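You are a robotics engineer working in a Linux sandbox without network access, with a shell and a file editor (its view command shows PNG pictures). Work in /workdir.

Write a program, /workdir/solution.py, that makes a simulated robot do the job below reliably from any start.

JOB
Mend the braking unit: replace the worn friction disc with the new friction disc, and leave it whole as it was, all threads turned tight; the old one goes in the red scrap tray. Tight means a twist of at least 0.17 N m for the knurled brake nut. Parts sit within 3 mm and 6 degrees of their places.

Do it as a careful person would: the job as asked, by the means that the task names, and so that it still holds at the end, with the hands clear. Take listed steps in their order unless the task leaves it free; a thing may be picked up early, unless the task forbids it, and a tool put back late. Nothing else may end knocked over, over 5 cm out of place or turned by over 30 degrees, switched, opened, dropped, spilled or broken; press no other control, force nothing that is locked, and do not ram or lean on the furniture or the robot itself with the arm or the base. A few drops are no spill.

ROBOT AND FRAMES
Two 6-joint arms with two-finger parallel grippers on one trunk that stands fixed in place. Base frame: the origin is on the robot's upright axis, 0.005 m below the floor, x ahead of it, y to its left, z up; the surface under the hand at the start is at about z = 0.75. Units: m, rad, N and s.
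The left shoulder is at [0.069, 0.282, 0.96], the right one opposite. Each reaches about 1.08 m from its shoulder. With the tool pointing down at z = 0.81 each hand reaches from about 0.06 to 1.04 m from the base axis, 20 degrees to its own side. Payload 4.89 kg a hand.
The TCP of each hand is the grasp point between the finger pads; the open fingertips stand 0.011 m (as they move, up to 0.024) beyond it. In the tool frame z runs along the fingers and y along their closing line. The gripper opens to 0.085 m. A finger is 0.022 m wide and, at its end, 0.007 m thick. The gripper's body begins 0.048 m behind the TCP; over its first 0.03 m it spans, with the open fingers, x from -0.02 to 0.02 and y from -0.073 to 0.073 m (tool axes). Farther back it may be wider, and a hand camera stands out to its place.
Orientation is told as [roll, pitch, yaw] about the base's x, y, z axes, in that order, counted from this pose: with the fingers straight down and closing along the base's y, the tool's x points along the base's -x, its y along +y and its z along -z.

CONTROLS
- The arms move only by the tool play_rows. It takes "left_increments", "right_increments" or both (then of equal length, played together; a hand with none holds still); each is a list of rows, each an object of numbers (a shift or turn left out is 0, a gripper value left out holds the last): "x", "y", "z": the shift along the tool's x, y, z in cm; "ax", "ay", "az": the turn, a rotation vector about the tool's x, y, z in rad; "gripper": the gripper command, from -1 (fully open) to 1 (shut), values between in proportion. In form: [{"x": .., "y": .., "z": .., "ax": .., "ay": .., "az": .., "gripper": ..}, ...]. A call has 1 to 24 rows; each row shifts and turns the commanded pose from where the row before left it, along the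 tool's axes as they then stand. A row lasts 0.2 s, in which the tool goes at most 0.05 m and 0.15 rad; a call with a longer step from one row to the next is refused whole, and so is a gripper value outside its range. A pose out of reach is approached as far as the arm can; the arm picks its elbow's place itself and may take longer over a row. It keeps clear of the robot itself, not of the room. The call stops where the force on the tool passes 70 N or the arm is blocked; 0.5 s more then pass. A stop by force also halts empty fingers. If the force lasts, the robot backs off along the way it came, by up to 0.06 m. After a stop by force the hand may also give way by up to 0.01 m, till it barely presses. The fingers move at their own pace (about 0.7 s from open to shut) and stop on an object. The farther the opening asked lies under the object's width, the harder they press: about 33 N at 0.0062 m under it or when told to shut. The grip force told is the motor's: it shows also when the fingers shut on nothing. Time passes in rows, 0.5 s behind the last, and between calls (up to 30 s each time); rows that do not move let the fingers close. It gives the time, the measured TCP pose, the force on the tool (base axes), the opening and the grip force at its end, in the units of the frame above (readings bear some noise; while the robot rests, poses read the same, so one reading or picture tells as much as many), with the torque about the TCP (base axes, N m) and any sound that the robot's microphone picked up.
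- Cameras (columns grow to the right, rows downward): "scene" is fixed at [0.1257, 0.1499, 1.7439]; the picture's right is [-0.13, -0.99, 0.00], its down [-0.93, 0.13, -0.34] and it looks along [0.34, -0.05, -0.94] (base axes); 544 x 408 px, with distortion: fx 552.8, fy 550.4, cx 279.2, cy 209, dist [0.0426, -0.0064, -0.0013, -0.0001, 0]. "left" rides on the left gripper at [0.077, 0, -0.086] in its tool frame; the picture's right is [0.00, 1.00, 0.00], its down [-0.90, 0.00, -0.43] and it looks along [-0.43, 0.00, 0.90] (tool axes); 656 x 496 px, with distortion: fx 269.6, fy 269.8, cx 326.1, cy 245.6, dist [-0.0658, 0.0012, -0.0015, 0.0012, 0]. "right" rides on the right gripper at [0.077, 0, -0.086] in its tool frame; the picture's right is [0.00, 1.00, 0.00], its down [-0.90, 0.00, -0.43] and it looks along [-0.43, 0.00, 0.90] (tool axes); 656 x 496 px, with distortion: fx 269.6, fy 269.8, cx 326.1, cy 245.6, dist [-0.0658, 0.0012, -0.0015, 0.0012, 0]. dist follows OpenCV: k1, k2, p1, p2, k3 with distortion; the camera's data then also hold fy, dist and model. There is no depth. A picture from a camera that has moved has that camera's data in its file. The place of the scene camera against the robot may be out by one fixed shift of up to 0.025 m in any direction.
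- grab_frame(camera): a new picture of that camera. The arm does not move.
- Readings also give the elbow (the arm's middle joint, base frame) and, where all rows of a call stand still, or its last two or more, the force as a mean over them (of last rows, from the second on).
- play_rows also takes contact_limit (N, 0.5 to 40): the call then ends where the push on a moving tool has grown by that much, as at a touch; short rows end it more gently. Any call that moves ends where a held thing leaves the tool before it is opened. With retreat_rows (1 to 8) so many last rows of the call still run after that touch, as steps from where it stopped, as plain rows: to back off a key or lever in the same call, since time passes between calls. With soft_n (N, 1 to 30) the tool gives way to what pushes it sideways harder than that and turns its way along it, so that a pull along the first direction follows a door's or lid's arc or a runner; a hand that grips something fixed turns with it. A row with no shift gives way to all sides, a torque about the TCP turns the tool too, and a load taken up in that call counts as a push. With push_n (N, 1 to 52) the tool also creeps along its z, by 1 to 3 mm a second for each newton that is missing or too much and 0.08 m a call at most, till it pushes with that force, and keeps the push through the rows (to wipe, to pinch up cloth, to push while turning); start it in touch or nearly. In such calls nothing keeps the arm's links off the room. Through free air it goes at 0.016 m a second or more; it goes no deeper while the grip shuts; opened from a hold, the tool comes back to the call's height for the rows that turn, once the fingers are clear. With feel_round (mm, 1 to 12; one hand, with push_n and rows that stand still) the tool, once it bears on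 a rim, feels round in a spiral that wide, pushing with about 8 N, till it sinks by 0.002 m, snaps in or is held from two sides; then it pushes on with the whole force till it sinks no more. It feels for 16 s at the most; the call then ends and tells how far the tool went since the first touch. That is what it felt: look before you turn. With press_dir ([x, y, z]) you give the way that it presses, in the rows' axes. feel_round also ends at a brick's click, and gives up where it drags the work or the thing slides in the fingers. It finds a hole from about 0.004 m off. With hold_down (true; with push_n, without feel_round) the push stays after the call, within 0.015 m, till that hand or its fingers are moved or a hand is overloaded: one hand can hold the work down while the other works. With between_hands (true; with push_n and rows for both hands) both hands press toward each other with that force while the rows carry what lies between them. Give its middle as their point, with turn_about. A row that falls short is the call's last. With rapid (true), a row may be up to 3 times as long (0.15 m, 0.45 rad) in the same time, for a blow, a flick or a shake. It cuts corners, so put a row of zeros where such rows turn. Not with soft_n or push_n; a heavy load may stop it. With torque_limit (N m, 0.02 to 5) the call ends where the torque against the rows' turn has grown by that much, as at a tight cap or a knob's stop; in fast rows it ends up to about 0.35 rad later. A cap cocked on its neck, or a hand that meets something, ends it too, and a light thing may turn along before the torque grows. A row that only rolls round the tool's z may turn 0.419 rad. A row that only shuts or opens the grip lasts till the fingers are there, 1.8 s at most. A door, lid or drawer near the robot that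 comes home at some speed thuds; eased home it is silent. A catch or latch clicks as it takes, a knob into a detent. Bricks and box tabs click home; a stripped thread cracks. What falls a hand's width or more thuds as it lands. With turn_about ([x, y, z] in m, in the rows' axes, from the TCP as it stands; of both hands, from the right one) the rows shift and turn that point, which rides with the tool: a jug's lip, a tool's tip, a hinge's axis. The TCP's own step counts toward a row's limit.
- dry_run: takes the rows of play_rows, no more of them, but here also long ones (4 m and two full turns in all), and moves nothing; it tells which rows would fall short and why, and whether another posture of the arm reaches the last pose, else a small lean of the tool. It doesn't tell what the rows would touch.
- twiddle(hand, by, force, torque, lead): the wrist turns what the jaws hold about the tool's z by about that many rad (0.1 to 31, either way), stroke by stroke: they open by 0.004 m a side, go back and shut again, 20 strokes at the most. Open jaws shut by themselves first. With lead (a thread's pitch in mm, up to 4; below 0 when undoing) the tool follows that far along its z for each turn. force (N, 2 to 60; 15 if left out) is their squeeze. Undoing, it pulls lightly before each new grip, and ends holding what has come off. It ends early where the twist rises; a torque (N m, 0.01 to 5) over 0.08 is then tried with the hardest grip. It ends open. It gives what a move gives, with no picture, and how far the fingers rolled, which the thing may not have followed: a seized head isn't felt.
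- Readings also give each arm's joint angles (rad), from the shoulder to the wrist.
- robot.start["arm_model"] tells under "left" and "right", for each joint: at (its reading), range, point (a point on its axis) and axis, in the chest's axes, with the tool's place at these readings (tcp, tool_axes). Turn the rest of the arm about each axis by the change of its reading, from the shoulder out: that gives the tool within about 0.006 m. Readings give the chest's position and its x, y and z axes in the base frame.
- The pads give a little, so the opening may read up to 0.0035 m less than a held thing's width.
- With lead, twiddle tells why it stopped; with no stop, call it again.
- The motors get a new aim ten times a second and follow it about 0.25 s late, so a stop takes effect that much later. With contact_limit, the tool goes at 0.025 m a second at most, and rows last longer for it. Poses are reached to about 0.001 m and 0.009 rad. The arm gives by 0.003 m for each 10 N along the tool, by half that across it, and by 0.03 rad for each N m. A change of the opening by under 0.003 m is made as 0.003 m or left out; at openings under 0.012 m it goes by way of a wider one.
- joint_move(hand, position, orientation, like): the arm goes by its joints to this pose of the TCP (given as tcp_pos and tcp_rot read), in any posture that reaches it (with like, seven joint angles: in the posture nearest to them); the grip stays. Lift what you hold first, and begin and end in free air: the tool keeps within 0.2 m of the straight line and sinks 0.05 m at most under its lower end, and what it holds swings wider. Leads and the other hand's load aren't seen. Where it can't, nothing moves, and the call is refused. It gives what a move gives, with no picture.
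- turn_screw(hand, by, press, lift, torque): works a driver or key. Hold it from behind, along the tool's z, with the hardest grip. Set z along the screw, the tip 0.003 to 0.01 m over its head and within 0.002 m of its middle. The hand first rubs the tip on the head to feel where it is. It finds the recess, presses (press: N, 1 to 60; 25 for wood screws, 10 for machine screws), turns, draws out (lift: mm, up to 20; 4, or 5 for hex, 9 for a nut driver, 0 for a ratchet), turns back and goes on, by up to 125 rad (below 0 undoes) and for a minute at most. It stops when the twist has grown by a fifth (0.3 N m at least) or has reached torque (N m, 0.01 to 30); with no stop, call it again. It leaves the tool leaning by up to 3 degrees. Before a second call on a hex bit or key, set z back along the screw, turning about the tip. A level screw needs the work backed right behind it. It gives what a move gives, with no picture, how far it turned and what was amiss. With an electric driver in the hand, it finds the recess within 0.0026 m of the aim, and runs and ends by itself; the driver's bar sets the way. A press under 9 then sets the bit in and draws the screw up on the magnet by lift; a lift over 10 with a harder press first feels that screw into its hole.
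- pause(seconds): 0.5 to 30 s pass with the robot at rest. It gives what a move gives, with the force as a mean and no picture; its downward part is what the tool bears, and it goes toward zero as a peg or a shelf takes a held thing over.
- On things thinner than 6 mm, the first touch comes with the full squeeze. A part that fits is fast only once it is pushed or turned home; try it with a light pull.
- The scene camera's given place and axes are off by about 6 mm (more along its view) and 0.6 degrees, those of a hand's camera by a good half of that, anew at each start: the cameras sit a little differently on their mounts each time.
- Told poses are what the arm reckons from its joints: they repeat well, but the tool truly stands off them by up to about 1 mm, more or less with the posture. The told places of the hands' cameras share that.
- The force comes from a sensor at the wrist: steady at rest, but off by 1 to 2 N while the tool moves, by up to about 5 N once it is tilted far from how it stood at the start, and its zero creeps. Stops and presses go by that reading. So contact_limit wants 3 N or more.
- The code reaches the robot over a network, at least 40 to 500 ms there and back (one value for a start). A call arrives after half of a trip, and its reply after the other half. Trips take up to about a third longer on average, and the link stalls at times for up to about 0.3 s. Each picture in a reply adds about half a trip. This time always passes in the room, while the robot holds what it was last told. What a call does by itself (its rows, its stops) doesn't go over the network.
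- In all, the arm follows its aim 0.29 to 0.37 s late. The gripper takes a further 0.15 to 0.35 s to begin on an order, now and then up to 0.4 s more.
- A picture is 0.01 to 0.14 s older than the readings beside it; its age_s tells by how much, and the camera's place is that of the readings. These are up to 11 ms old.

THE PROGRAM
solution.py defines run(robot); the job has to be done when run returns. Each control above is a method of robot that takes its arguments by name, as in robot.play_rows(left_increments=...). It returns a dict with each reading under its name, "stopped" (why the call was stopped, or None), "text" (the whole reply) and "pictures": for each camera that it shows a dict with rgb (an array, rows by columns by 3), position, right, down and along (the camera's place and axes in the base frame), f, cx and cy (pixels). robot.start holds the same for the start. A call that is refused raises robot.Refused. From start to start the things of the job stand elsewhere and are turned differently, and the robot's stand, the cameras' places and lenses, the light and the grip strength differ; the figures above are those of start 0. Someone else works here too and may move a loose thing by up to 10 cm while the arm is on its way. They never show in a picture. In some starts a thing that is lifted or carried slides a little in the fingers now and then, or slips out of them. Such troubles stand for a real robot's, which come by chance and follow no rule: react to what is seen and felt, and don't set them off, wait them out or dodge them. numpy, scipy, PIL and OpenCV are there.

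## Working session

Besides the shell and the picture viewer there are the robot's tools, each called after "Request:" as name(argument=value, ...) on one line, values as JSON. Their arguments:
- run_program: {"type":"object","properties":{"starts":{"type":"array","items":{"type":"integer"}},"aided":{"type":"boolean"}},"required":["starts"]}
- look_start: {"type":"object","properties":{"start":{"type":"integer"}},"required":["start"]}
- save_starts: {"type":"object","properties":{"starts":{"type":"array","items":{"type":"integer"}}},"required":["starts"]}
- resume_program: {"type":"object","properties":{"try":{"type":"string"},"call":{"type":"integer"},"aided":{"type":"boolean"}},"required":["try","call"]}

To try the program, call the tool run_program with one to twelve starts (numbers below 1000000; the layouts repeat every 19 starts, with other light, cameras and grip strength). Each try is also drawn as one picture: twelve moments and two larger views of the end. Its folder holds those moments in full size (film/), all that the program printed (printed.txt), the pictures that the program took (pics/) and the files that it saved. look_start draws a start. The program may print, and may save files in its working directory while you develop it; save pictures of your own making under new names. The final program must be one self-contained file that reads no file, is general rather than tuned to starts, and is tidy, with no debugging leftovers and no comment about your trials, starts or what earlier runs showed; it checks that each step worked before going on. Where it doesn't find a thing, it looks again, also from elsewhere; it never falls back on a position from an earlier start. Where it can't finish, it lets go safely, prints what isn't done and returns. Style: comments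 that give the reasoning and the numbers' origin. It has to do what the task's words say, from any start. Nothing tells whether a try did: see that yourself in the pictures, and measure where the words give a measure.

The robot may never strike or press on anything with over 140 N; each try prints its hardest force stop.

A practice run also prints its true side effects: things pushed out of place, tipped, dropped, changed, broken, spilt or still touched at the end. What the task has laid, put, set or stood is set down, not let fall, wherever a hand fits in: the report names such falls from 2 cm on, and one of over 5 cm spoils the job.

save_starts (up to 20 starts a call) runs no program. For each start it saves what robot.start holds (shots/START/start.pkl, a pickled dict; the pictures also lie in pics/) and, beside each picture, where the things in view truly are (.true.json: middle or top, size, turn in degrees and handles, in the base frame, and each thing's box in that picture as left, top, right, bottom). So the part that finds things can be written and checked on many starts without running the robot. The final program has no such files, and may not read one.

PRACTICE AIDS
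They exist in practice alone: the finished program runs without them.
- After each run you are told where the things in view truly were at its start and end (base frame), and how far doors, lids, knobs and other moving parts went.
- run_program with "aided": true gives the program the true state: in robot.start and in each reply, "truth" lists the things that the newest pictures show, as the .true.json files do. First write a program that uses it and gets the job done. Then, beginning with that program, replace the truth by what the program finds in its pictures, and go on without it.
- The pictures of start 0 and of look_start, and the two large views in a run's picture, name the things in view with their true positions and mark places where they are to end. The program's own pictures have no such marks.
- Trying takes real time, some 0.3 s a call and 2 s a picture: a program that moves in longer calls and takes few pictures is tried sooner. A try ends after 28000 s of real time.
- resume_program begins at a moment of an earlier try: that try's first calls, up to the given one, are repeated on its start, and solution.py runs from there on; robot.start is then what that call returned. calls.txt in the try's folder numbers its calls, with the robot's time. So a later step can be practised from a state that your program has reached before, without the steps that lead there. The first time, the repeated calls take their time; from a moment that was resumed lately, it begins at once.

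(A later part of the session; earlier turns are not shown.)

```bash
cd /workdir; cat dev/p6_job.py; cat dev/debug.py dev/drops.py dev/nocov.py dev/cov.py
```

```text
# ---------------------------------------------------------------------------------------- the job

TIGHT = 0.17                # N m, from the task
TWIST_WANTED = 0.21         # over that by three times the torque reading's noise
STROKE = 2 * WRIST_SWING
STROKE_RISE = STROKE / (2 * np.pi) * PITCH
COVER_PROUD = 0.0012        # the cover stops so far short of its seat till it is pressed
TRIES = 8


class Job(Handler):
    """The steps of the job.  Each begins by looking, so that it can be taken again after a mishap."""

    def __init__(self, robot):
        super().__init__(robot)
        self.idle_arm = Arm(robot, "right")

    # ---- the threads

    def turning_height(self):
        """The TCP's height at which the fingertips sweep 3 mm over the plate's collar."""
        return self.table + PLATE_SEAT + PLATE.height + 0.003 + fingertip(NUT_WIDTH)

    def straddle(self, nut, wrist):
        """Bring the open fingers down beside a nut on its stud."""
        arm = self.arm
        grasp = arm.facing((*self.seat(nut)[:2, 3], self.turning_height()), wrist)
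        arm.play(arm.jaw_rows(NUT_WIDTH + 0.011) + arm.roll_rows(wrist - arm.wrist))
        self.travel(raised(grasp, 0.02))
        if arm.feel(grasp[:3, 3] - arm.aim[:3, 3], 8):
            raise Mishap(f"the fingers met something beside {nut.name}")

    def leave_studs(self):
        """Rise from a stud, gently at first, and unwind the wrist."""
        arm = self.arm
        arm.move(raised(arm.aim, 0.004 if arm.load else 0.02), 0.02)
        arm.move(self.at_height(arm.aim, self.travel_height()), 0.02)
        arm.play(arm.roll_rows(-arm.wrist))

    def regrip(self, wrist):
        """Open by 5 mm a side, swing the wrist back to this angle and shut again."""
        arm = self.arm
        swing = arm.roll_rows(wrist - arm.wrist, self.turning_height() - arm.aim[2, 3])
        arm.play(arm.jaw_rows(NUT_WIDTH + 0.01) + swing + arm.jaw_rows(0))

    def turn_nut(self, nut, angle, step=0.4, **options):
        """Turn the gripped nut, following its thread; True if the twist ended the stroke."""
        arm = self.arm
        if abs(arm.gap - NUT_WIDTH) > 0.003:
            raise Mishap(f"the jaws have lost {nut.name}")
        return arm.play(arm.roll_rows(angle, angle / (2 * np.pi) * PITCH, step), rapid=step > 0.15, **options)

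    def unscrew(self, nut, rise):
        """Undo a nut in strokes of the wrist till a light pull lifts it off the stud."""
        arm = self.arm
        self.straddle(nut, -WRIST_SWING)
        arm.jaws(0)
        self.fitted.discard(nut)
        nut.handled = True
        while rise < THREAD + 3 * STROKE_RISE:
            self.turn_nut(nut, STROKE)
            rise += STROKE_RISE
            if rise > THREAD:
                before, nut.frame = arm.aim, raised(self.seat(nut), min(rise, THREAD + STROKE_RISE))
                if not arm.feel(0.006 * UP, 6, fine=0.006):
                    arm.load, arm.grip = nut, pose((nut.frame[2, 3] - before[2, 3]) * UP)
                    return
                arm.move(before)
            self.regrip(-WRIST_SWING)
        raise Mishap(f"{nut.name} has not come off")

    def start_thread(self, nut):
        """Set the held nut on its stud and turn it under a light push till it cannot be lifted."""
        arm = self.arm
        clear = STUD_TOP - NUT_SEAT + 0.004
        self.travel(arm.within_reach(arm.facing((*self.seat(nut)[:2, 3], self.travel_height()), arm.wrist)))
        for _ in range(3):
            arm.play(arm.roll_rows(WRIST_SWING - arm.wrist))
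            self.lower_on(nut, THREAD, clear, yaw_of(nut.frame) - yaw_of(self.unit))
            arm.move(raised(arm.aim, -0.0012))      # the arm's give makes that a push of 4 N
            self.turn_nut(nut, -STROKE, torque_limit=0.12)
            arm.move(raised(arm.aim, 0.0012))
            before = arm.aim
            if arm.feel(0.005 * UP, 5, fine=0.005):
                arm.load = None
                arm.move(before)
                return
        raise Mishap(f"the thread of {nut.name} does not catch")

    def run_down(self, nut, rise):
        """Spin a started nut down: fast while there is thread to spare, then slowly to its stop."""
        while rise > -0.002:
            self.regrip(WRIST_SWING)
            if self.turn_nut(nut, -STROKE, 0.4 if rise > 1.5 * STROKE_RISE else 0.14, torque_limit=0.1):
                if rise > 0.0025:
                    raise Mishap(f"{nut.name} jams on its thread")
                return
            rise -= STROKE_RISE
        raise Mishap(f"{nut.name} does not come to a stop")

    def tighten(self, nut):
        """Turn on in small steps till the wrist, at rest, bears the twist wanted; give that twist.

        The twist grows by about 0.6 N m a radian, so a step adds 0.03 N m.  The second highest
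        reading counts, so that one noisy reading cannot pass a loose nut.
        """
        arm = self.arm
        readings = [0.0, 0.0]
        for _ in range(3):
            arm.play(arm.jaw_rows(NUT_WIDTH + 0.01) + arm.roll_rows(max(-1.0 - arm.wrist, 0)) + [{"x": 0.0}] * 4)
            zero = arm.twist
            arm.jaws(0)
            for _ in range(14):
                self.turn_nut(nut, -0.05, 0.1)
                readings = sorted(readings + [arm.twist - zero])
                if readings[-2] >= TWIST_WANTED:
                    return readings[-2]
        return readings[-2]

    # ---- taking apart

    def clear_the_way(self):
        """Draw the right hand back in front of its shoulder: the left needs its room at the tray."""
        self.idle_arm.move(upright(self.idle_arm.base + (0.34, -0.12, 0.22), yaw_of(self.idle_arm.aim)))

    def take_off(self, part, lift, goal=None):
        """Take a part out of its seat, or from wherever a mishap has left it."""
        if self.is_seated(part, self.locate_unit()) or part in self.fitted:
            self.fitted.add(part)
            part.frame = self.seat(part)
        else:
            self.locate(part)
        if goal is not None:        # it will come there turned as the arm turns on the way
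            swing = yaw_of(self.arm.facing(goal)) - yaw_of(self.arm.facing(part.frame[:3, 3]))
            goal = upright(goal, yaw_of(part.frame) + swing)
        self.pick(part, lift, goal)

    def remove(self, part, top):
        """Lift a part over things that reach up to `top`, and park it."""
        self.look_for_room(part)
        self.take_off(part, top + 0.008 - part.seat[2])
        self.park()
        if tilt_of(part.frame) > 0.3:       # left on its side, it could roll away
            self.fetch(part, 0.012)
            self.park()

    def find_nuts(self):
        """The cover looks the same both ways round; the nuts tell which way the unit stands."""
        view = self.locate_unit()
        turned = [self.unit @ upright((0, 0, 0), turn) for turn in (0, np.pi)]
        scores = [np.mean([match(NUT.shape, unit @ pose(nut.seat), [view], reach=2.0) for nut in self.nuts])
                  for unit in turned]
        if max(scores) < SEEN:
            raise Mishap("the three nuts are not to be seen")
        if scores[1] > scores[0]:
            self.unit, self.cover.frame = turned[1], self.cover.frame @ upright((0, 0, 0), np.pi)

    def remove_nut(self, nut):
        self.look_for_room(nut)
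        rise = self.nut_rise(nut, self.locate_unit())
        if rise is None and nut not in self.fitted:
            self.locate(nut)
            self.pick(nut, 0.012)
        else:
            self.unscrew(nut, 0 if nut in self.fitted else rise)
            self.leave_studs()
        self.park()

    def tray_spot(self):
        return np.array([*self.tray.frame[:2, 3], self.table + TRAY_FLOOR])

    def scrap_worn_disc(self):
        arm, tray = self.arm, self.tray
        self.locate(tray)
        self.take_off(self.worn, 0.04, self.tray_spot())
        if MOST_LEAN < tilt_of(arm.grip) < np.pi - MOST_LEAN:
            raise Mishap("the worn disc cannot be laid flat with this grip")
        hand = self.placing([self.tray_spot()])
        self.travel(self.at_height(hand, self.travel_height(hand)))
        self.follow(tray, [arm.look()])
        self.set_down([self.tray_spot()])

        self.locate(self.worn)
        x, y, z = apply(relative(tray.frame, self.worn.frame), WORN_DISC.middle)
        if max(abs(x), abs(y)) > 0.04 or z > 0.02 or match(TRAY.shape, tray.frame, self.close_views, reach=4.0) < SEEN:
            raise Mishap("the worn disc is not in the tray")

    # ---- putting together

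    def install(self, part, top, rest=0.0):
        """Put a part into its seat, over things that reach up to `top`."""
        arm, clear = self.arm, top + 0.005 - part.seat[2]
        view = self.locate_unit()
        if flat_distance(part.frame, self.unit) > 0.05 or not self.is_seated(part, view):
            self.fetch(part, *((0.012, None) if part is self.new else (clear, self.seat(part))))
            # Cover and plate go back turned as they were; the new disc fits in six turns.
            turns = np.arange(6) * part.kind.period if part is self.new else [0.0]
            hands = [self.hand_for(raised(self.seat(part), clear) @ upright((0, 0, 0), turn)) for turn in turns]
            efforts = [abs(arm.posture(hand).wrist) + 10 * (not arm.reaches(hand)) for hand in hands]
            self.lower_on(part, rest, clear, turns[np.argmin(efforts)])
            self.let_go()
            arm.jaws(LOOKING_GAP)
            if not self.is_seated(part, self.look_from((*self.unit[:2, 3], self.travel_height()))):
                raise Mishap(f"{part.name} does not sit right")
        self.fitted.add(part)

    def install_nut(self, nut):
        arm = self.arm
        rise = self.nut_rise(nut, self.locate_unit())
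        if rise is None:
            self.fetch(nut, 0.012)
        elif rise > 0.0015:         # left loose or jammed on the stud by an earlier go
            self.unscrew(nut, rise)
        if arm.load:
            self.start_thread(nut)
            rise = THREAD - STROKE_RISE
        else:
            self.straddle(nut, WRIST_SWING)
        self.run_down(nut, rise)
        twist = self.tighten(nut)
        arm.jaws(NUT_WIDTH + 0.011)
        self.leave_studs()
        rise = self.nut_rise(nut, self.locate_unit())
        if rise is None or rise > 0.0015 or twist < TIGHT + 0.015:
            raise Mishap(f"{nut.name} is not down and tight ({twist:.2f} N m)")
        self.fitted.add(nut)
        print(f"{nut.name} is down and holds {twist:.2f} N m")

    def press_cover(self):
        """Press the cover till it snaps home.  Push fits take 45 N at most; a step adds under 10 N."""
        arm = self.arm
        self.locate_unit()
        self.touch_knob()
        start, zero = arm.aim, arm.push
        for _ in range(10):
            arm.move(raised(arm.aim, -0.003))
            if "snap" in arm.text or arm.push - zero > 46:
                break
        home, push = "snap" in arm.text or self.height_over_knob() < COVER_PROUD / 3, arm.push - zero
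        arm.move(raised(start, 0.016), 0.01)
        if not home:
            raise Mishap("the cover does not go home")
        print(f"the cover is home, pressed with {push:.0f} N")

    # ---- the whole

    def withdraw(self):
        self.arm.move(self.at_height(self.arm.aim, self.table + SURVEY_HEIGHT))

    def rise(self):
        """Feel the way up to the travel height; False if something holds the hand back."""
        arm = self.arm
        shift = self.at_height(arm.aim, self.travel_height(arm.aim))[:3, 3] - arm.aim[:3, 3]
        return shift[2] < 0.002 or not arm.feel(shift, 15)

    def free_hand(self):
        """After a mishap: set down what is still held, and rise clear with open jaws."""
        arm = self.arm
        if arm.load and self.rise():
            self.park()
        arm.jaws(min(arm.gap + 0.012, FULL_GAP))
        self.rise()

    def unload(self):
        """Where no free spot is to be had: lower the load on to whatever lies under it."""
        if self.arm.load:
            self.arm.feel((self.table - self.arm.aim[2, 3]) * UP, 5)
            self.let_go()

    def attempt(self, title, action):
        """Take a step, again and again if need be; True once it has worked."""
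        for count in range(TRIES):
            try:
                if count:
                    self.free_hand()
                action()
                return True
            except (Mishap, self.robot.Refused) as mishap:
                print(f"{title}: {mishap}")
        return False

    def steps(self):
        nut_top = NUT_SEAT + NUT.height
        return [("clear the way", self.clear_the_way),
                ("find the unit", self.calibrate),
                ("find the new disc", partial(self.locate, self.new)),
                ("find the scrap tray", partial(self.locate, self.tray)),
                ("take the cover off", partial(self.remove, self.cover, nut_top)),
                ("find the nuts", self.find_nuts),
                *[(f"undo {nut.name}", partial(self.remove_nut, nut)) for nut in self.nuts],
                ("take the pressure plate off", partial(self.remove, self.plate, STUD_TOP)),
                ("put the worn disc in the scrap tray", self.scrap_worn_disc),
                ("fit the new disc", partial(self.install, self.new, STUD_TOP)),
                ("fit the pressure plate", partial(self.install, self.plate, STUD_TOP)),
                *[(f"fit and tighten {nut.name}", partial(self.install_nut, nut)) for nut in self.nuts],
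                ("fit the cover", partial(self.install, self.cover, nut_top, COVER_PROUD)),
                ("press the cover home", self.press_cover),
                ("take the hand away", self.withdraw)]

    def run(self):
        steps = self.steps()
        while steps and self.attempt(*steps[0]):
            steps.pop(0)
        if steps:
            print("Not done: " + "; ".join(title for title, _ in steps))
            if not self.attempt("let go", self.free_hand):
                self.attempt("let go", self.unload)
            self.attempt("take the hand away", self.withdraw)
        else:
            print("Done: the new disc is in, the nuts are tight, the cover is on, the worn disc is in the tray.")


def run(robot):
    Job(robot).run()


# ======== development wrapper (not part of the final program)
import pickle as _pk, time as _tm, functools as _ft, builtins as _bi, traceback as _tb
np.set_printoptions(precision=4, suppress=True, linewidth=200)
_D = dict(n=0, truth=[], clock=0, t0=_tm.time(), job=None, hook=None, last=None)
_log = open('log.txt', 'w')
def _L(*a): _bi.print(f"[{_D['clock']:.0f}]", *a, file=_log, flush=True)
def print(*a): _bi.print(f"[{_D['clock']:.0f} v{_D['n']}]", *a); _L('PRINT', *a)
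def _f(fr): return None if fr is None else f"{fr[:3,3]} y{np.degrees(yaw_of(fr)):.1f} t{np.degrees(tilt_of(fr)):.1f}"
_NAMES = {id(COVER): 'red brake cover', id(NUT): 'knurled brake nut', id(PLATE): 'pressure plate', id(NEW_DISC): 'new friction disc', id(WORN_DISC): 'worn friction disc', id(TRAY): 'red scrap tray'}
def _err(kind, fr):
    if fr is None: return ''
    name = _NAMES.get(id(kind), 'braking unit'); h = 0.09 if name == 'braking unit' else 0.025 if kind is TRAY else kind.height
    c = apply(fr, (0, 0, h / 2)); ts = [t for t in _D['truth'] or [] if t['name'] == name and 'centre' in t]
    if not ts: return ''
    t = min(ts, key=lambda t: np.linalg.norm(c - t['centre'])); per = np.pi if kind is None else kind.period or 1e-6
    return f"ERR {np.round((c - t['centre']) * 1000, 1)} yaw {np.degrees(wrap(yaw_of(fr) - np.radians(t['yaw']), per)):.1f} truetilt {t['tilt']}"
class _Rob:
    def __init__(s, r): s.r = r; s.start = r.start; s.Refused = r.Refused
    def grab_frame(s, camera):
        d = s.r.grab_frame(camera=camera); _D['truth'] = d.get('truth'); _D['pic'] = d['pictures'][camera]; return d
    def __getattr__(s, n):
        def raw(**k):
            d = getattr(s.r, n)(**k); _D['clock'] = d['clock']; _D['last'] = d
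            ex = [l[:150] for l in d['text'].split('\n') if not l.startswith(('left_', 'right_', 'chest', 'clock', 'left joints', 'right joints'))]
            _L('   .', n, {a: (len(b) if isinstance(b, list) else b) for a, b in k.items()}, d['left_tcp_pos'], d['left_tcp_rot'], 'F', d['left_ft_force'], 'Tz', d['left_torque'][2], 'gap', d['left_finger_gap'], d['left_grasp_force'], 'q6', d['left_joint angles'][-1], ex or '')
            j = _D['job']
            if j and j.arm.load and d.get('truth'):
                h = pose(d['left_tcp_pos'], Rotation.from_euler('xyz', d['left_tcp_rot']).as_rotvec()); old = _D['truth']; _D['truth'] = d['truth']
                _L('   . held', _err(j.arm.load.kind, h @ j.arm.grip)); _D['truth'] = old
            return d
        return (lambda **k: _D['hook'](raw, k)) if _D['hook'] else raw
def _wrap(cls, name, after):
    f = getattr(cls, name)
    def g(self, *a, **k):
        r = f(self, *a, **k); after(self, r, *a); return r
    setattr(cls, name, g)
def _look(arm, v):
    _D['n'] += 1; j = _D['job']; pic = dict(_D['pic']); pic['rgb'] = cv2.imencode('.png', np.asarray(pic['rgb'], np.uint8))[1]
    _pk.dump(dict(pic=pic, camera=v.camera, hand=v.hand, gap=v.gap, load=arm.load and (_NAMES[id(arm.load.kind)], arm.grip), truth=_D['truth'], clock=_D['clock'], unit=j.unit, table=j.table,
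                  fitted=[p.name for p in j.fitted], frames={p.name: p.frame for p in j.parts}), open(f"v{_D['n']:03d}.pkl", 'wb'))
    _L(f"  view v{_D['n']:03d}", [x.name for x in _tb.extract_stack() if x.name not in ('g', 'look', '_look', 'look_from', '<genexpr>', '<listcomp>')][-2:])
def _q(kind, fr, views, **k): return [round(match(kind.shape, fr, [v], **k), 2) for v in views]
_wrap(Arm, 'look', _look)
_wrap(Job, 'calibrate', lambda j, r: _L('calibrated', j.arm.correction[:3, 3], turn_of(j.arm.correction), 'table', round(j.table, 4), _err(COVER, j.cover.frame)))
_wrap(Job, 'inspect', lambda j, r, p, g: _L('inspect', p.name, r, *((_f(p.frame), _q(p.kind, p.frame, j.close_views), _err(p.kind, p.frame)) if r else ())))
_wrap(Job, 'search', lambda j, r, p, vs, *a: _L('search', p.name, [(_f(x), _q(p.kind, x, vs), _err(p.kind, x)) for x in r]))
_wrap(Job, 'sight_unit', lambda j, r, v: _L('unit', r, _f(j.unit), 'q', _q(j.unit_kind(), j.unit, [v]), _err(None, j.unit)))
_wrap(Job, 'check_grip', lambda j, r, v: _L('grip', j.arm.load.name, 'slid', r, _f(j.arm.grip), 'q', _q(j.arm.load.kind, v.hand @ j.arm.grip, [v], held=True), _err(j.arm.load.kind, v.hand @ j.arm.grip)))
_wrap(Job, 'plan_grasp', lambda j, r, p, *a: _L('grasp', p.name, _f(r[0]), r[1], 'hand', _f(p.frame @ r[0]), 'room', round(j.clearance(p.frame @ r[0], r[1] + OPENING, p), 4)))
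_wrap(Job, 'placing', lambda j, r, s: _L('placing', j.arm.load.name, len(s), 'hand', _f(r), 'part', _f(r @ j.arm.grip)))
_wrap(Job, 'nut_rise', lambda j, r, n, v: _L('rise', n.name, r and round(r * 1000, 2), _q(NUT, raised(j.seat(n), r or 0), [v], reach=2.0)))
_wrap(Job, 'is_seated', lambda j, r, p, v: _L('seated', p.name, r, _q(p.kind, j.seat(p), [v], reach=1.5), _err(p.kind, j.seat(p))))
_wrap(Job, 'attempt', lambda j, r, t, *a: _L('=== done' if r else '=== FAILED', t, 'real', round(_tm.time() - _D['t0'])))
def run(robot):
    j = _D['job'] = Job(_Rob(robot)); j.run()

# ======== practice harness: lets go of parts on the way, to exercise the recovery
_H = dict(rng=None, key=None, left=None, done=set())
_P = {'the cover': 0.0, 'the pressure plate': 0.5, 'the worn disc': 0.6, 'the new disc': 0.6, 'nut': 0.25}
_NEAR = {('the cover', True): 2, ('the pressure plate', True): 1, ('the pressure plate', False): 1, ('the worn disc', False): 1, ('the new disc', True): 1}
_RANGE = {'the cover': (0.02, 0.11), 'the pressure plate': (0.02, 0.1), 'the worn disc': (0.01, 0.09), 'the new disc': (0.01, 0.09)}
def _true(kind):
    return [(np.round(t['centre'], 3).tolist(), t['tilt']) for t in _D['last'].get('truth') or [] if t['name'] == _NAMES[id(kind)] and 'centre' in t]
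def _hook(raw, k):
    j = _D['job']; part = j and j.arm.load; rows = k.get('left_increments')
    if _H['rng'] is None and j: _H['rng'] = np.random.default_rng(int(np.asarray(j.robot.start['pictures']['scene']['rgb']).sum()) + _SEED)
    if not part or not rows or len(k) > 1: return raw(**k)
    key = part.name, j.worn.handled and part is not j.worn
    _H.setdefault('n', {})
    if _H['n'].get(key, 0) < _NEAR.get(key, 0) and tilt_of(j.arm.grip) < 0.3 and j.holds_squarely():
        h = j.arm.hand.copy(); want = _H['rng'].uniform(*_RANGE[part.name]); d0 = flat_distance(h, j.unit)
        for i, r in enumerate(rows):
            h = h @ pose(np.array([r.get(a, 0) for a in 'xyz']) / 100 * TO_TOOL, np.array([r.get(a, 0) for a in ('ax', 'ay', 'az')]) * TO_TOOL)
            if (flat_distance(h, j.unit) - want) * (d0 - want) < 0:
                _H['n'][key] = _H['n'].get(key, 0) + 1
                return _drop(raw, j, key, rows, i)
    if key in _NEAR: return raw(**k)
    if key not in _H['done']:
        _H['done'].add(key); _H['key'] = key
        _H['left'] = _H['rng'].uniform(0, 0.32) if _H['rng'].random() < _P.get(part.name, _P['nut']) else None
    if _H['left'] is None or _H['key'] != key: return raw(**k)
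    for i, r in enumerate(rows):
        _H['left'] -= np.linalg.norm([r.get(a, 0) for a in 'xyz']) / 100
        if _H['left'] < 0: break
    else: return raw(**k)
    _H['left'] = None
    return _drop(raw, j, key, rows, i)
def _drop(raw, j, key, rows, i):
    i = max(i - 1, 0)
    rows = [dict(r) for r in rows[:i + 4]]; rows[i].update(Arm.jaw_rows(j.arm.gap + 0.008)[0])
    raw(left_increments=rows); d = dict(raw(left_increments=Arm.jaw_rows(0) + [{'x': 0.0}] * 2))
    print('HARNESS drop', key, 'hand from unit', np.round(np.array(d['left_tcp_pos']) - j.unit[:3, 3], 3))
    d['stopped'] = 'the held thing left the tool'; d['text'] += '\nthe held thing left the tool'
    return d
_SEED = 0
_D['hook'] = _hook

del _NEAR[('the cover', True)]; _SEED = 1

_NEAR.clear(); _NEAR.update({('the cover', False): 1}); _RANGE['the cover'] = (0.045, 0.1)
_steps = Job.steps
Job.steps = lambda self: [s for s in _steps(self) if s[0] in ('clear the way', 'find the unit', 'find the new disc', 'find the scrap tray', 'take the cover off', 'find the nuts', 'fit the cover', 'press the cover home', 'take the hand away')]
```

```bash
cd /workdir; cat dev/p2_vision.py; cat tmp/lg.sh tmp/sub.py tmp/mont.py tmp/off.py tmp/t14.py
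```

```text
# ---------------------------------------------------------------------------------------- vision

SEEN = 0.55     # the share of an outline that has to be found; chance gives about a quarter


class View:
    """A picture with its camera.  A hand's view also knows the hand's pose and what it holds."""

    def __init__(self, picture):
        self.image = cv2.GaussianBlur(np.asarray(picture["rgb"], np.float32), (0, 0), 0.7)
        self.camera = pose(picture["position"], Rotation.from_matrix(
            np.c_[picture["right"], picture["down"], picture["along"]]).as_rotvec())
        self.focal = np.array([picture["f"], picture.get("fy", picture["f"])])
        self.centre = np.array([picture["cx"], picture["cy"]])
        self.distortion = picture.get("dist", np.zeros(5))
        self.hand = self.gap = self.load = None

    def project(self, points, nudge=None):
        """Pixels of base-frame points; what is behind or far beside the camera falls outside."""
        camera = self.camera if nudge is None else self.camera @ nudge
        local = (points - camera[:3, 3]) @ camera[:3, :3]
        x, y = (local[:, :2] / np.maximum(local[:, 2:], 1e-3)).T
        k1, k2, p1, p2, k3 = self.distortion
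        r2 = x * x + y * y
        gain = 1 + r2 * (k1 + r2 * (k2 + r2 * k3))
        pixels = np.c_[x * gain + 2 * p1 * x * y + p2 * (r2 + 2 * x * x),
                       y * gain + 2 * p2 * x * y + p1 * (r2 + 2 * y * y)] * self.focal + self.centre
        pixels[(local[:, 2] < 0.01) | (r2 > 4)] = -1000
        return pixels

    def sample(self, pixels):
        return cv2.remap(self.image, pixels.astype(np.float32), None, cv2.INTER_LINEAR,
                         borderMode=cv2.BORDER_REPLICATE)

    def shows(self, points, past_load=True):
        """Which points lie in the picture, not behind the gripper nor behind what it holds."""
        pixels = self.project(points)
        size = np.array(self.image.shape[1::-1])
        shown = np.all((pixels > 3) & (pixels < size - 4), axis=1)
        if self.hand is None:
            return shown
        to_hand = np.linalg.inv(self.hand)
        local, eye = apply(to_hand, points), apply(to_hand, self.camera[:3, 3])
        # Follow each ray through the fingers' two sides; 30 mm over the TCP the palm begins.
        for side in (FINGER_HALF_WIDTH, -FINGER_HALF_WIDTH):
            share = np.clip((side - local[:, 0]) / (eye[0] - local[:, 0] + 1e-9), 0, 1)
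            x, y, z = (local + share[:, None] * (eye - local)).T
            outward, above_tip = np.abs(y) - self.gap / 2, z + fingertip(self.gap)
            finger = (above_tip > -0.001) & (outward > -0.0008) & (outward < thickness(above_tip) + 0.002)
            shown &= ~((np.abs(x) < FINGER_HALF_WIDTH + 1e-4) & (finger | (z > 0.03)))
        if past_load and self.load is not None:
            shape, frame = self.load
            to_load = np.linalg.inv(frame)
            shown &= ~shape.hides(apply(to_load, points), apply(to_load, self.camera[:3, 3]))
        return shown

    def plan(self, grid):
        """The colours at a grid of base-frame points, and which of them are in sight."""
        points = grid.reshape(-1, 3)
        colours = self.sample(self.project(points).reshape(*grid.shape[:2], 2))
        return colours, self.shows(points).reshape(grid.shape[:2])

    def edges(self, shape, frame, reach, held):
        """Look `reach` pixels to both sides of each visible outline sample for an edge.

        Gives the samples' numbers, the edges' pixels, the outline's normals in the picture, and
        how far off each edge lies (infinite where there is none).
        """
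        index, outward = shape.outline(relative(frame, self.camera)[:3, 3])
        shown = self.shows(apply(frame, shape.points[index]), past_load=not held)
        index, outward = index[shown], outward[shown]
        if len(index) == 0:
            return index, np.zeros((0, 2)), np.zeros((0, 2)), np.zeros(0)
        pixels, ahead, outside = (self.project(apply(frame, shape.points[index] + 1e-4 * way))
                                  for way in (0, shape.tangents[index], outward))
        along = (ahead - pixels) / (np.linalg.norm(ahead - pixels, axis=1, keepdims=True) + 1e-12)
        normal = along[:, ::-1] * (1, -1)
        normal *= np.sign(((outside - pixels) * normal).sum(1))[:, None]

        offsets = np.arange(-reach - 0.5, reach + 0.75, 0.5)
        line = pixels[:, None] + offsets[:, None] * normal[:, None]
        across = (self.sample(line - normal[:, None]) - self.sample(line + normal[:, None])) / 2
        lengthwise = (self.sample(line - along[:, None]) - self.sample(line + along[:, None])) / 2
        tints = shape.tints[index, None]
        size = np.linalg.norm(across, axis=2)
        strength = np.where(tints.any(axis=2), (across * tints).sum(2), size)

        # An edge is a peak of the gradient that stands over the grain (3 grey levels a pixel) and
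        # runs the outline's way.  The root keeps a strong neighbour from outbidding a near edge.
        before, middle, after = strength[:, :-2], strength[:, 1:-1], strength[:, 2:]
        aligned = (np.linalg.norm(lengthwise, axis=2) < 0.7 * size)[:, 1:-1]
        peaks = (middle >= before) & (middle > after) & (middle > 3) & aligned
        merit = peaks * np.sqrt(np.abs(middle)) * np.exp(-0.5 * (offsets[1:-1] / reach) ** 2)
        best = np.arange(len(index)), merit.argmax(1)
        bend = np.minimum(before[best] - 2 * middle[best] + after[best], -1e-6)
        offset = offsets[1:-1][best[1]] + np.clip(0.25 * (before[best] - after[best]) / bend, -0.5, 0.5)
        return index, pixels + offset[:, None] * normal, normal, np.where(peaks[best], offset, np.inf)


def match(shape, frame, views, held=False, reach=1.0, doubt=0):
    """The share of the visible outline that has an edge within `reach` pixels of its place.

    `doubt` adds so many misses to each view, which favours a pose that explains more edges.
    """
    offsets = np.concatenate([view.edges(shape, frame, reach, held)[3] for view in views])
    count = max(len(offsets) + doubt * len(views), 0.3 * np.sum(shape.facing > 0))
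    return float(np.sum(np.abs(offsets) < reach) / count)


def fit_with_camera(shape, frame, views, freedom, camera_freedom, axes=np.eye(3), held=False,
                    reaches=(7, 5, 3, 2, 1.5, 1.5)):
    """Move a shape, and the camera on its mount, till the outlines lie on the edges in the views.

    `freedom` is how far the shape may be expected to shift and turn along and about `axes`, and
    `camera_freedom` the same for the camera.  Gives the shape's pose and the camera's correction.
    """
    scale = np.r_[freedom, camera_freedom]
    free = np.flatnonzero(scale)
    pivot = apply(frame, (0, 0, shape.points[:, 2].max()))

    def unpack(values):
        full = np.zeros(12)
        full[free] = values * scale[free]
        moved = pose(pivot + axes @ full[:3], axes @ full[3:6]) @ pose(-pivot) @ frame
        return moved, pose(full[6:9], full[9:])

    def misses(values, found):
        moved, nudge = unpack(values)
        return np.concatenate([
            ((view.project(apply(moved, shape.points[index]), nudge) - pixels) * normal).sum(1)
            for view, (index, pixels, normal) in zip(views, found)])

    values = np.zeros(len(free))
    for reach in reaches:
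        moved, nudge = unpack(values)
        found = []
        for view in views:
            # Nudging the camera is the same as moving the shape the opposite way before it.
            seen = view.camera @ relative(view.camera @ nudge, moved)
            *columns, offset = view.edges(shape, seen, reach, held)
            found.append([column[np.isfinite(offset)] for column in columns])
        for _ in range(3):
            miss = misses(values, found)
            slopes = np.array([(misses(values + step, found) - miss) / 1e-3
                               for step in 1e-3 * np.eye(len(free))])
            weighted = slopes / (1 + (miss / (0.3 * reach)) ** 2)   # Cauchy: stray edges fade out
            values -= np.linalg.solve(weighted @ slopes.T + np.eye(len(free)), weighted @ miss + values)
    return unpack(values)


def fit(shape, frame, views, freedom, **options):
    return fit_with_camera(shape, frame, views, freedom, np.zeros(6), **options)[0]


def level_grid(centre, z, half, step):
    ticks = np.arange(-half, half, step)
    x, y = np.meshgrid(centre[0] + ticks, centre[1] + ticks)
    return np.dstack([x, y, np.full_like(x, z)])


def patch_score(kind, colours, shown, step):
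    """How well a patch of the kind's colour and size stands out at each place of a plan."""
    size = int((1.3 * kind.radius + 0.01) / step)
    radii = np.hypot(*np.mgrid[-size:size + 1, -size:size + 1]) * step
    inside, around = radii < kind.radius, (radii > 1.15 * kind.radius + 0.004) & (radii < size * step)
    likely = (kind.colour(colours) * shown).astype(np.float32)
    return cv2.filter2D(likely, -1, inside / inside.sum() - around / around.sum())


def rim_score(kind, colours, shown, step, squashes):
    """How much of a rim of the kind's size runs round each place of a plan.

    Bare metal mirrors the room and has no colour of its own.  Edges are compared by twice their
    angle, so that light on dark counts like dark on light; a tilted rim is a squashed circle.
    """
    slopes = sum(cv2.Sobel(colours, -1, *way, scale=1 / 8) * unit for way, unit in (((1, 0), 1), ((0, 1), 1j)))
    edges = (slopes ** 2).sum(2)
    edges = edges * shown / (np.abs(edges) + 50)
    size = int(kind.radius / step) + 2
    y, x = np.mgrid[-size:size + 1, -size:size + 1] * step
    scores = []
    for squash in squashes:
        for turn in np.exp(1j * np.arange(0, np.pi, np.pi / 6 if squash < 1 else np.pi)):
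            place = (x + 1j * y) / turn
            weight = np.exp(-((np.hypot(place.real, place.imag / squash) - kind.radius) / step) ** 2)
            wanted = np.exp(2j * np.angle((place.real + 1j * place.imag / squash ** 2) * turn))
            scores.append(sum(cv2.filter2D(part(edges).astype(np.float32), -1, part(wanted) * weight / weight.sum())
                              for part in (np.real, np.imag)))
    return np.max(scores, axis=0)


def proposals(kind, views, zone, tumbled):
    """Likely places of a thing's middle in a zone: a centre, a half width and heights over that.

    Of several views two have to agree, which rules out the pictures on the standing leaflet.
    """
    (x, y, z), half, rises = zone
    step = 0.003
    rate = patch_score
    if kind.colour is grey:
        rate = partial(rim_score, squashes=(1, 0.88, 0.76, 0.62) if tumbled else (1,))
    grids = np.array([level_grid((x, y), z + kind.middle[2] + rise, half, step) for rise in rises])
    score = np.array([np.sort([rate(kind, *view.plan(grid), step) for view in views], axis=0)[-2:][0]
                      for grid in grids])
    for _ in range(10 if tumbled else 6):
        best = np.unravel_index(score.argmax(), score.shape)
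        if score[best] < 0.15:
            return
        yield grids[best]
        score[np.linalg.norm((grids - grids[best]) * (1, 1, 0.4), axis=3) < 0.01 + 0.3 * kind.radius] = 0


def attitudes(steepest):
    """Turns that point a thing's axis to all sides, half a radian apart, up to this tilt."""
    for tilt in np.arange(0, min(steepest, np.pi) + 0.01, np.pi / 6):
        for way in np.linspace(0, 2 * np.pi, 1 + int(4 * np.pi * np.sin(tilt)), endpoint=False):
            yield tilt * np.cos(way), tilt * np.sin(way), 0


def refine(kind, frame, views, loose):
    """The pose near a guess that fits the views best; a loose thing may also rise and tilt.

    The round outlines go first, as they look alike at any turn; of the turns that look alike in
    all outlines, the one nearest to the guess is taken.
    """
    freedom = [0.02, 0.02, 0.01 * loose, 0.2 * loose, 0.2 * loose, 0.2]
    if kind.rounds:
        frame = fit(kind.rounds, frame, views, freedom)
    if kind.period:
        turns = [frame @ upright((0, 0, 0), turn)
                 for turn in np.arange(-kind.period / 2, kind.period / 2, 0.05)]
        reach = 2.0 if kind.rounds else 7.0
        frame = max(turns, key=lambda turned: match(kind.shape, turned, views, reach=reach))
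        frame = fit(kind.shape, frame, views, freedom, reaches=(2 * reach, reach, 2, 1.5, 1.5))
    if loose:
        # The tilt is the least sure figure: a thing that fits about as well at rest is at rest.
        rest = min(kind.rests, key=lambda tilt: abs(tilt - tilt_of(frame)))
        middle = apply(frame, kind.middle)
        level = fit(kind.shape, pose(middle, tipping(frame, rest)) @ pose(-middle) @ frame, views,
                    [0.02, 0.02, 0.01, 0, 0, 0.2], reaches=(3, 2, 1.5))
        if match(kind.shape, level, views) > match(kind.shape, frame, views) - 0.06:
            return level
    return frame


def is_seen(kind, frame, views):
    """Whether two of the views, or the only one, show such outlines with such a colour inside."""
    inside = apply(frame, ring(0.7 * kind.radius, kind.middle[2], count=24)[:, :3])
    votes = [match(kind.shape, frame, [view]) > SEEN
             and kind.colour(view.sample(view.project(inside)[None])).mean() > 0.4 for view in views]
    return sum(votes) >= min(2, len(views))


def detect(kind, views, zones, yaw=0.0, loose=True, tumbled=False):
    """The poses of the things of a kind in some zones, the best seen first.

    A thing that has tumbled may lean on something, by up to 65 degrees from a way it would rest.
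    """
    def merit(frame, reach=1.0):
        return match(kind.shape, frame, views, reach=reach, doubt=30)

    steepest = max(kind.rests) + 1.13 if tumbled else 0.5
    found = []
    for place in (place for zone in zones for place in proposals(kind, views, zone, tumbled)):
        guesses = [pose(place, turn) @ upright(-kind.middle, yaw) for turn in attitudes(steepest)]
        if kind.rounds:
            guesses = [fit(kind.rounds, guess, views, [0.02, 0.02, 0.005 * loose, 0, 0, 0], reaches=(9, 5))
                       for guess in guesses]
        guesses = sorted(guesses, key=partial(merit, reach=2.0))[-4:]
        found += [frame for frame in (refine(kind, guess, views, loose) for guess in guesses)
                  if is_seen(kind, frame, views) and tilt_of(frame) < steepest
                  and abs(apply(frame, kind.middle)[2] - place[2]) < 0.015 + 0.7 * kind.radius]
    distinct = []
    for frame in sorted(found, key=merit, reverse=True):
        middle = apply(frame, kind.middle)
        if all(np.linalg.norm(apply(other, kind.middle) - middle) > 1.5 * kind.radius for other in distinct):
            distinct.append(frame)
    return distinct


def bare_table(views, grid, sample):
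    """Where some view shows a grid on the table to be bare, and where it is in sight at all.

    Bare table is smooth, and has the hue that prevails in a sample of the grid.
    """
    plans = [view.plan(grid) for view in views]
    table = np.median(np.vstack([colours[shown & sample] for colours, shown in plans]), axis=0)
    bare = []
    for colours, shown in plans:
        hue = np.linalg.norm(shares(colours) - shares(table), axis=2)
        light = colours.sum(2) / table.sum()
        rough = cv2.morphologyEx(light, cv2.MORPH_GRADIENT, np.ones((3, 3), np.uint8))
        bare.append(shown & (hue < 0.04) & (light > 0.5) & (rough < 0.14))
    return np.any(bare, axis=0), np.any([shown for _, shown in plans], axis=0)

#!/bin/bash
# lg.sh run t0 t1
awk -F'[][]' -v a=$2 -v b=$3 '$2>=a && $2<=b' /workdir/runs/$1/log.txt | grep -v '\. held' | sed -e "s/play_rows {'left_increments': /rows{/" -e 's/   \. //' -e 's/the commanded pose.*//' -e 's/(left hand)//' | cut -c1-${4:-230}
def sub(path, old, new, count=1):
    path='/workdir/dev/'+path+'.py'
    s=open(path).read(); assert old in s, (path, old); open(path,'w').write(s.replace(old,new,count))
import sys,cv2,numpy as np,pickle
# usage: mont.py out cols scale [rot] files...
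out,cols,sc=sys.argv[1],int(sys.argv[2]),float(sys.argv[3])
fs=sys.argv[4:]; rot=False; crop=None
while fs[0]=='rot' or fs[0].startswith('crop='):
    if fs[0]=='rot': rot=True
    else: crop=list(map(int,fs[0][5:].split(',')))
    fs=fs[1:]
ims=[]
for f in fs:
    im=cv2.imread(f) if not f.endswith('pkl') else cv2.imdecode(pickle.load(open(f,'rb'))['pic']['rgb'],1)[...,::-1].copy()
    if crop: im=im[crop[1]:crop[3],crop[0]:crop[2]]
    if rot: im=im[::-1,::-1].copy()
    im=cv2.resize(im,None,fx=sc,fy=sc,interpolation=cv2.INTER_CUBIC if sc>1 else cv2.INTER_AREA)
    if ims and im.shape!=ims[0].shape: im=cv2.resize(im,ims[0].shape[1::-1])
    cv2.putText(im,'/'.join(f.split('/')[-2:]),(3,14),0,0.5,(0,255,255),1); ims.append(im)
while len(ims)%cols: ims.append(ims[0]*0)
cv2.imwrite(out,np.vstack([np.hstack(ims[i:i+cols]) for i in range(0,len(ims),cols)]))
import sys,pickle,cv2,numpy as np,glob
sys.path.insert(0,'/workdir/dev')
from core import *
import core
np.set_printoptions(precision=4,suppress=True,linewidth=200)
KINDS={'red brake cover':COVER,'knurled brake nut':NUT,'pressure plate':PLATE,'new friction disc':NEW_DISC,'worn friction disc':WORN_DISC,'red scrap tray':TRAY}
def load(run,n):
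    d=pickle.load(open(f'/workdir/runs/{run}/v{n:03d}.pkl','rb')); pic=dict(d['pic']); pic['rgb']=cv2.imdecode(pic['rgb'],1)
    v=View(pic); v.camera,v.hand,v.gap=d['camera'],d['hand'],d['gap']; v.rgb=pic['rgb']; v.d=d
    if d['load']: v.load=KINDS[d['load'][0]].shape, v.hand@d['load'][1]
    return v
def true_frames(v,name):
    k=KINDS[name]; h=0.025 if k is TRAY else k.height
    return [upright(np.array(t['centre'])-h/2*UP,np.radians(t['yaw'])) for t in v.d['truth'] or [] if t['name']==name and 'centre' in t]
def draw(v,items,path=None,around=None,half=70,sc=4):
    im=cv2.resize(v.rgb[...,::-1],None,fx=sc,fy=sc,interpolation=cv2.INTER_CUBIC)
    for shape,fr,*held in items:
        idx,px,n,off=v.edges(shape,fr,1.0,bool(held))
        p=px-np.where(np.isfinite(off),off,0)[:,None]*n
        for q,o in zip(p,off): cv2.circle(im,tuple(np.round((q+0.5)*sc-0.5).astype(int).tolist()),1,(0,255,0) if abs(o)<1 else (255,0,255),-1)
    if around is not None:
        c=np.clip(v.project(np.array([around]))[0],half,np.array(v.rgb.shape[1::-1])-half).astype(int); im=im[(c[1]-half)*sc:(c[1]+half)*sc,(c[0]-half)*sc:(c[0]+half)*sc]
    if path: cv2.imwrite(path,im)
    return im
def f2(fr): return f"{fr[:3,3]} y{np.degrees(yaw_of(fr)):.1f} t{np.degrees(tilt_of(fr)):.1f}"
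__name__='x'
exec(open('/workdir/tmp/t7.py').read())
import re
def job_at(run,n):
    v=load(run,n); j,_=mk(0); j.unit,j.table=v.d['unit'],v.d['table']
    for p in j.parts: p.frame=v.d['frames'][p.name]
    j.fitted={p for p in j.parts if p.name in v.d['fitted']}
    return j,v
```

```bash
cd /workdir; for r in 59 61; do echo == $r; cat runs/019_start$r/printed.txt | head -60; done; ls runs/019_start61 | head -20
```

```text
== 59
[433 v32] HARNESS drop ('the pressure plate', False) hand from unit [-0.102 -0.108  0.153]
[433 v32] take the pressure plate off: the pressure plate has slipped out of the fingers
[680 v57] HARNESS drop ('the worn disc', False) hand from unit [-0.034 -0.142  0.156]
[680 v57] put the worn disc in the scrap tray: the worn disc has slipped out of the fingers
[833 v78] HARNESS drop ('the new disc', True) hand from unit [0.007 0.007 0.156]
[833 v78] fit the new disc: the new disc has slipped out of the fingers
[1279 v129] HARNESS drop ('the pressure plate', True) hand from unit [0.014 0.006 0.153]
[1279 v129] fit the pressure plate: the pressure plate has slipped out of the fingers
[1523 v150] nut 1 is down and holds 0.23 N m
[1645 v157] nut 2 is down and holds 0.24 N m
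[1770 v164] nut 3 is down and holds 0.21 N m
[1837 v173] the cover is home, pressed with 27 N
[1839 v173] Done: the new disc is in, the nuts are tight, the cover is on, the worn disc is in the tray.
== 61
[446 v34] HARNESS drop ('the pressure plate', False) hand from unit [-0.074  0.109  0.153]
[446 v34] take the pressure plate off: the pressure plate has slipped out of the fingers
[650 v57] HARNESS drop ('the worn disc', False) hand from unit [-0.033 -0.123  0.156]
[650 v57] put the worn disc in the scrap tray: the worn disc has slipped out of the fingers
[782 v70] put the worn disc in the scrap tray: the place for the worn disc is not clear
[870 v81] put the worn disc in the scrap tray: the place for the worn disc is not clear
[954 v92] put the worn disc in the scrap tray: the place for the worn disc is not clear
[1040 v103] put the worn disc in the scrap tray: the place for the worn disc is not clear
[1125 v114] put the worn disc in the scrap tray: the place for the worn disc is not clear
[1209 v125] put the worn disc in the scrap tray: the place for the worn disc is not clear
[1295 v136] put the worn disc in the scrap tray: the place for the worn disc is not clear
[1295 v136] Not done: put the worn disc in the scrap tray; fit the new disc; fit the pressure plate; fit and tighten nut 1; fit and tighten nut 2; fit and tighten nut 3; fit the cover; press the cover home; take the hand away
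calls.txt
film
film.png
log.txt
pics
printed.txt
solution.py
v001.pkl
v002.pkl
v003.pkl
v004.pkl
v005.pkl
v006.pkl
v007.pkl
v008.pkl
v009.pkl
v010.pkl
v011.pkl
v012.pkl
v013.pkl
```

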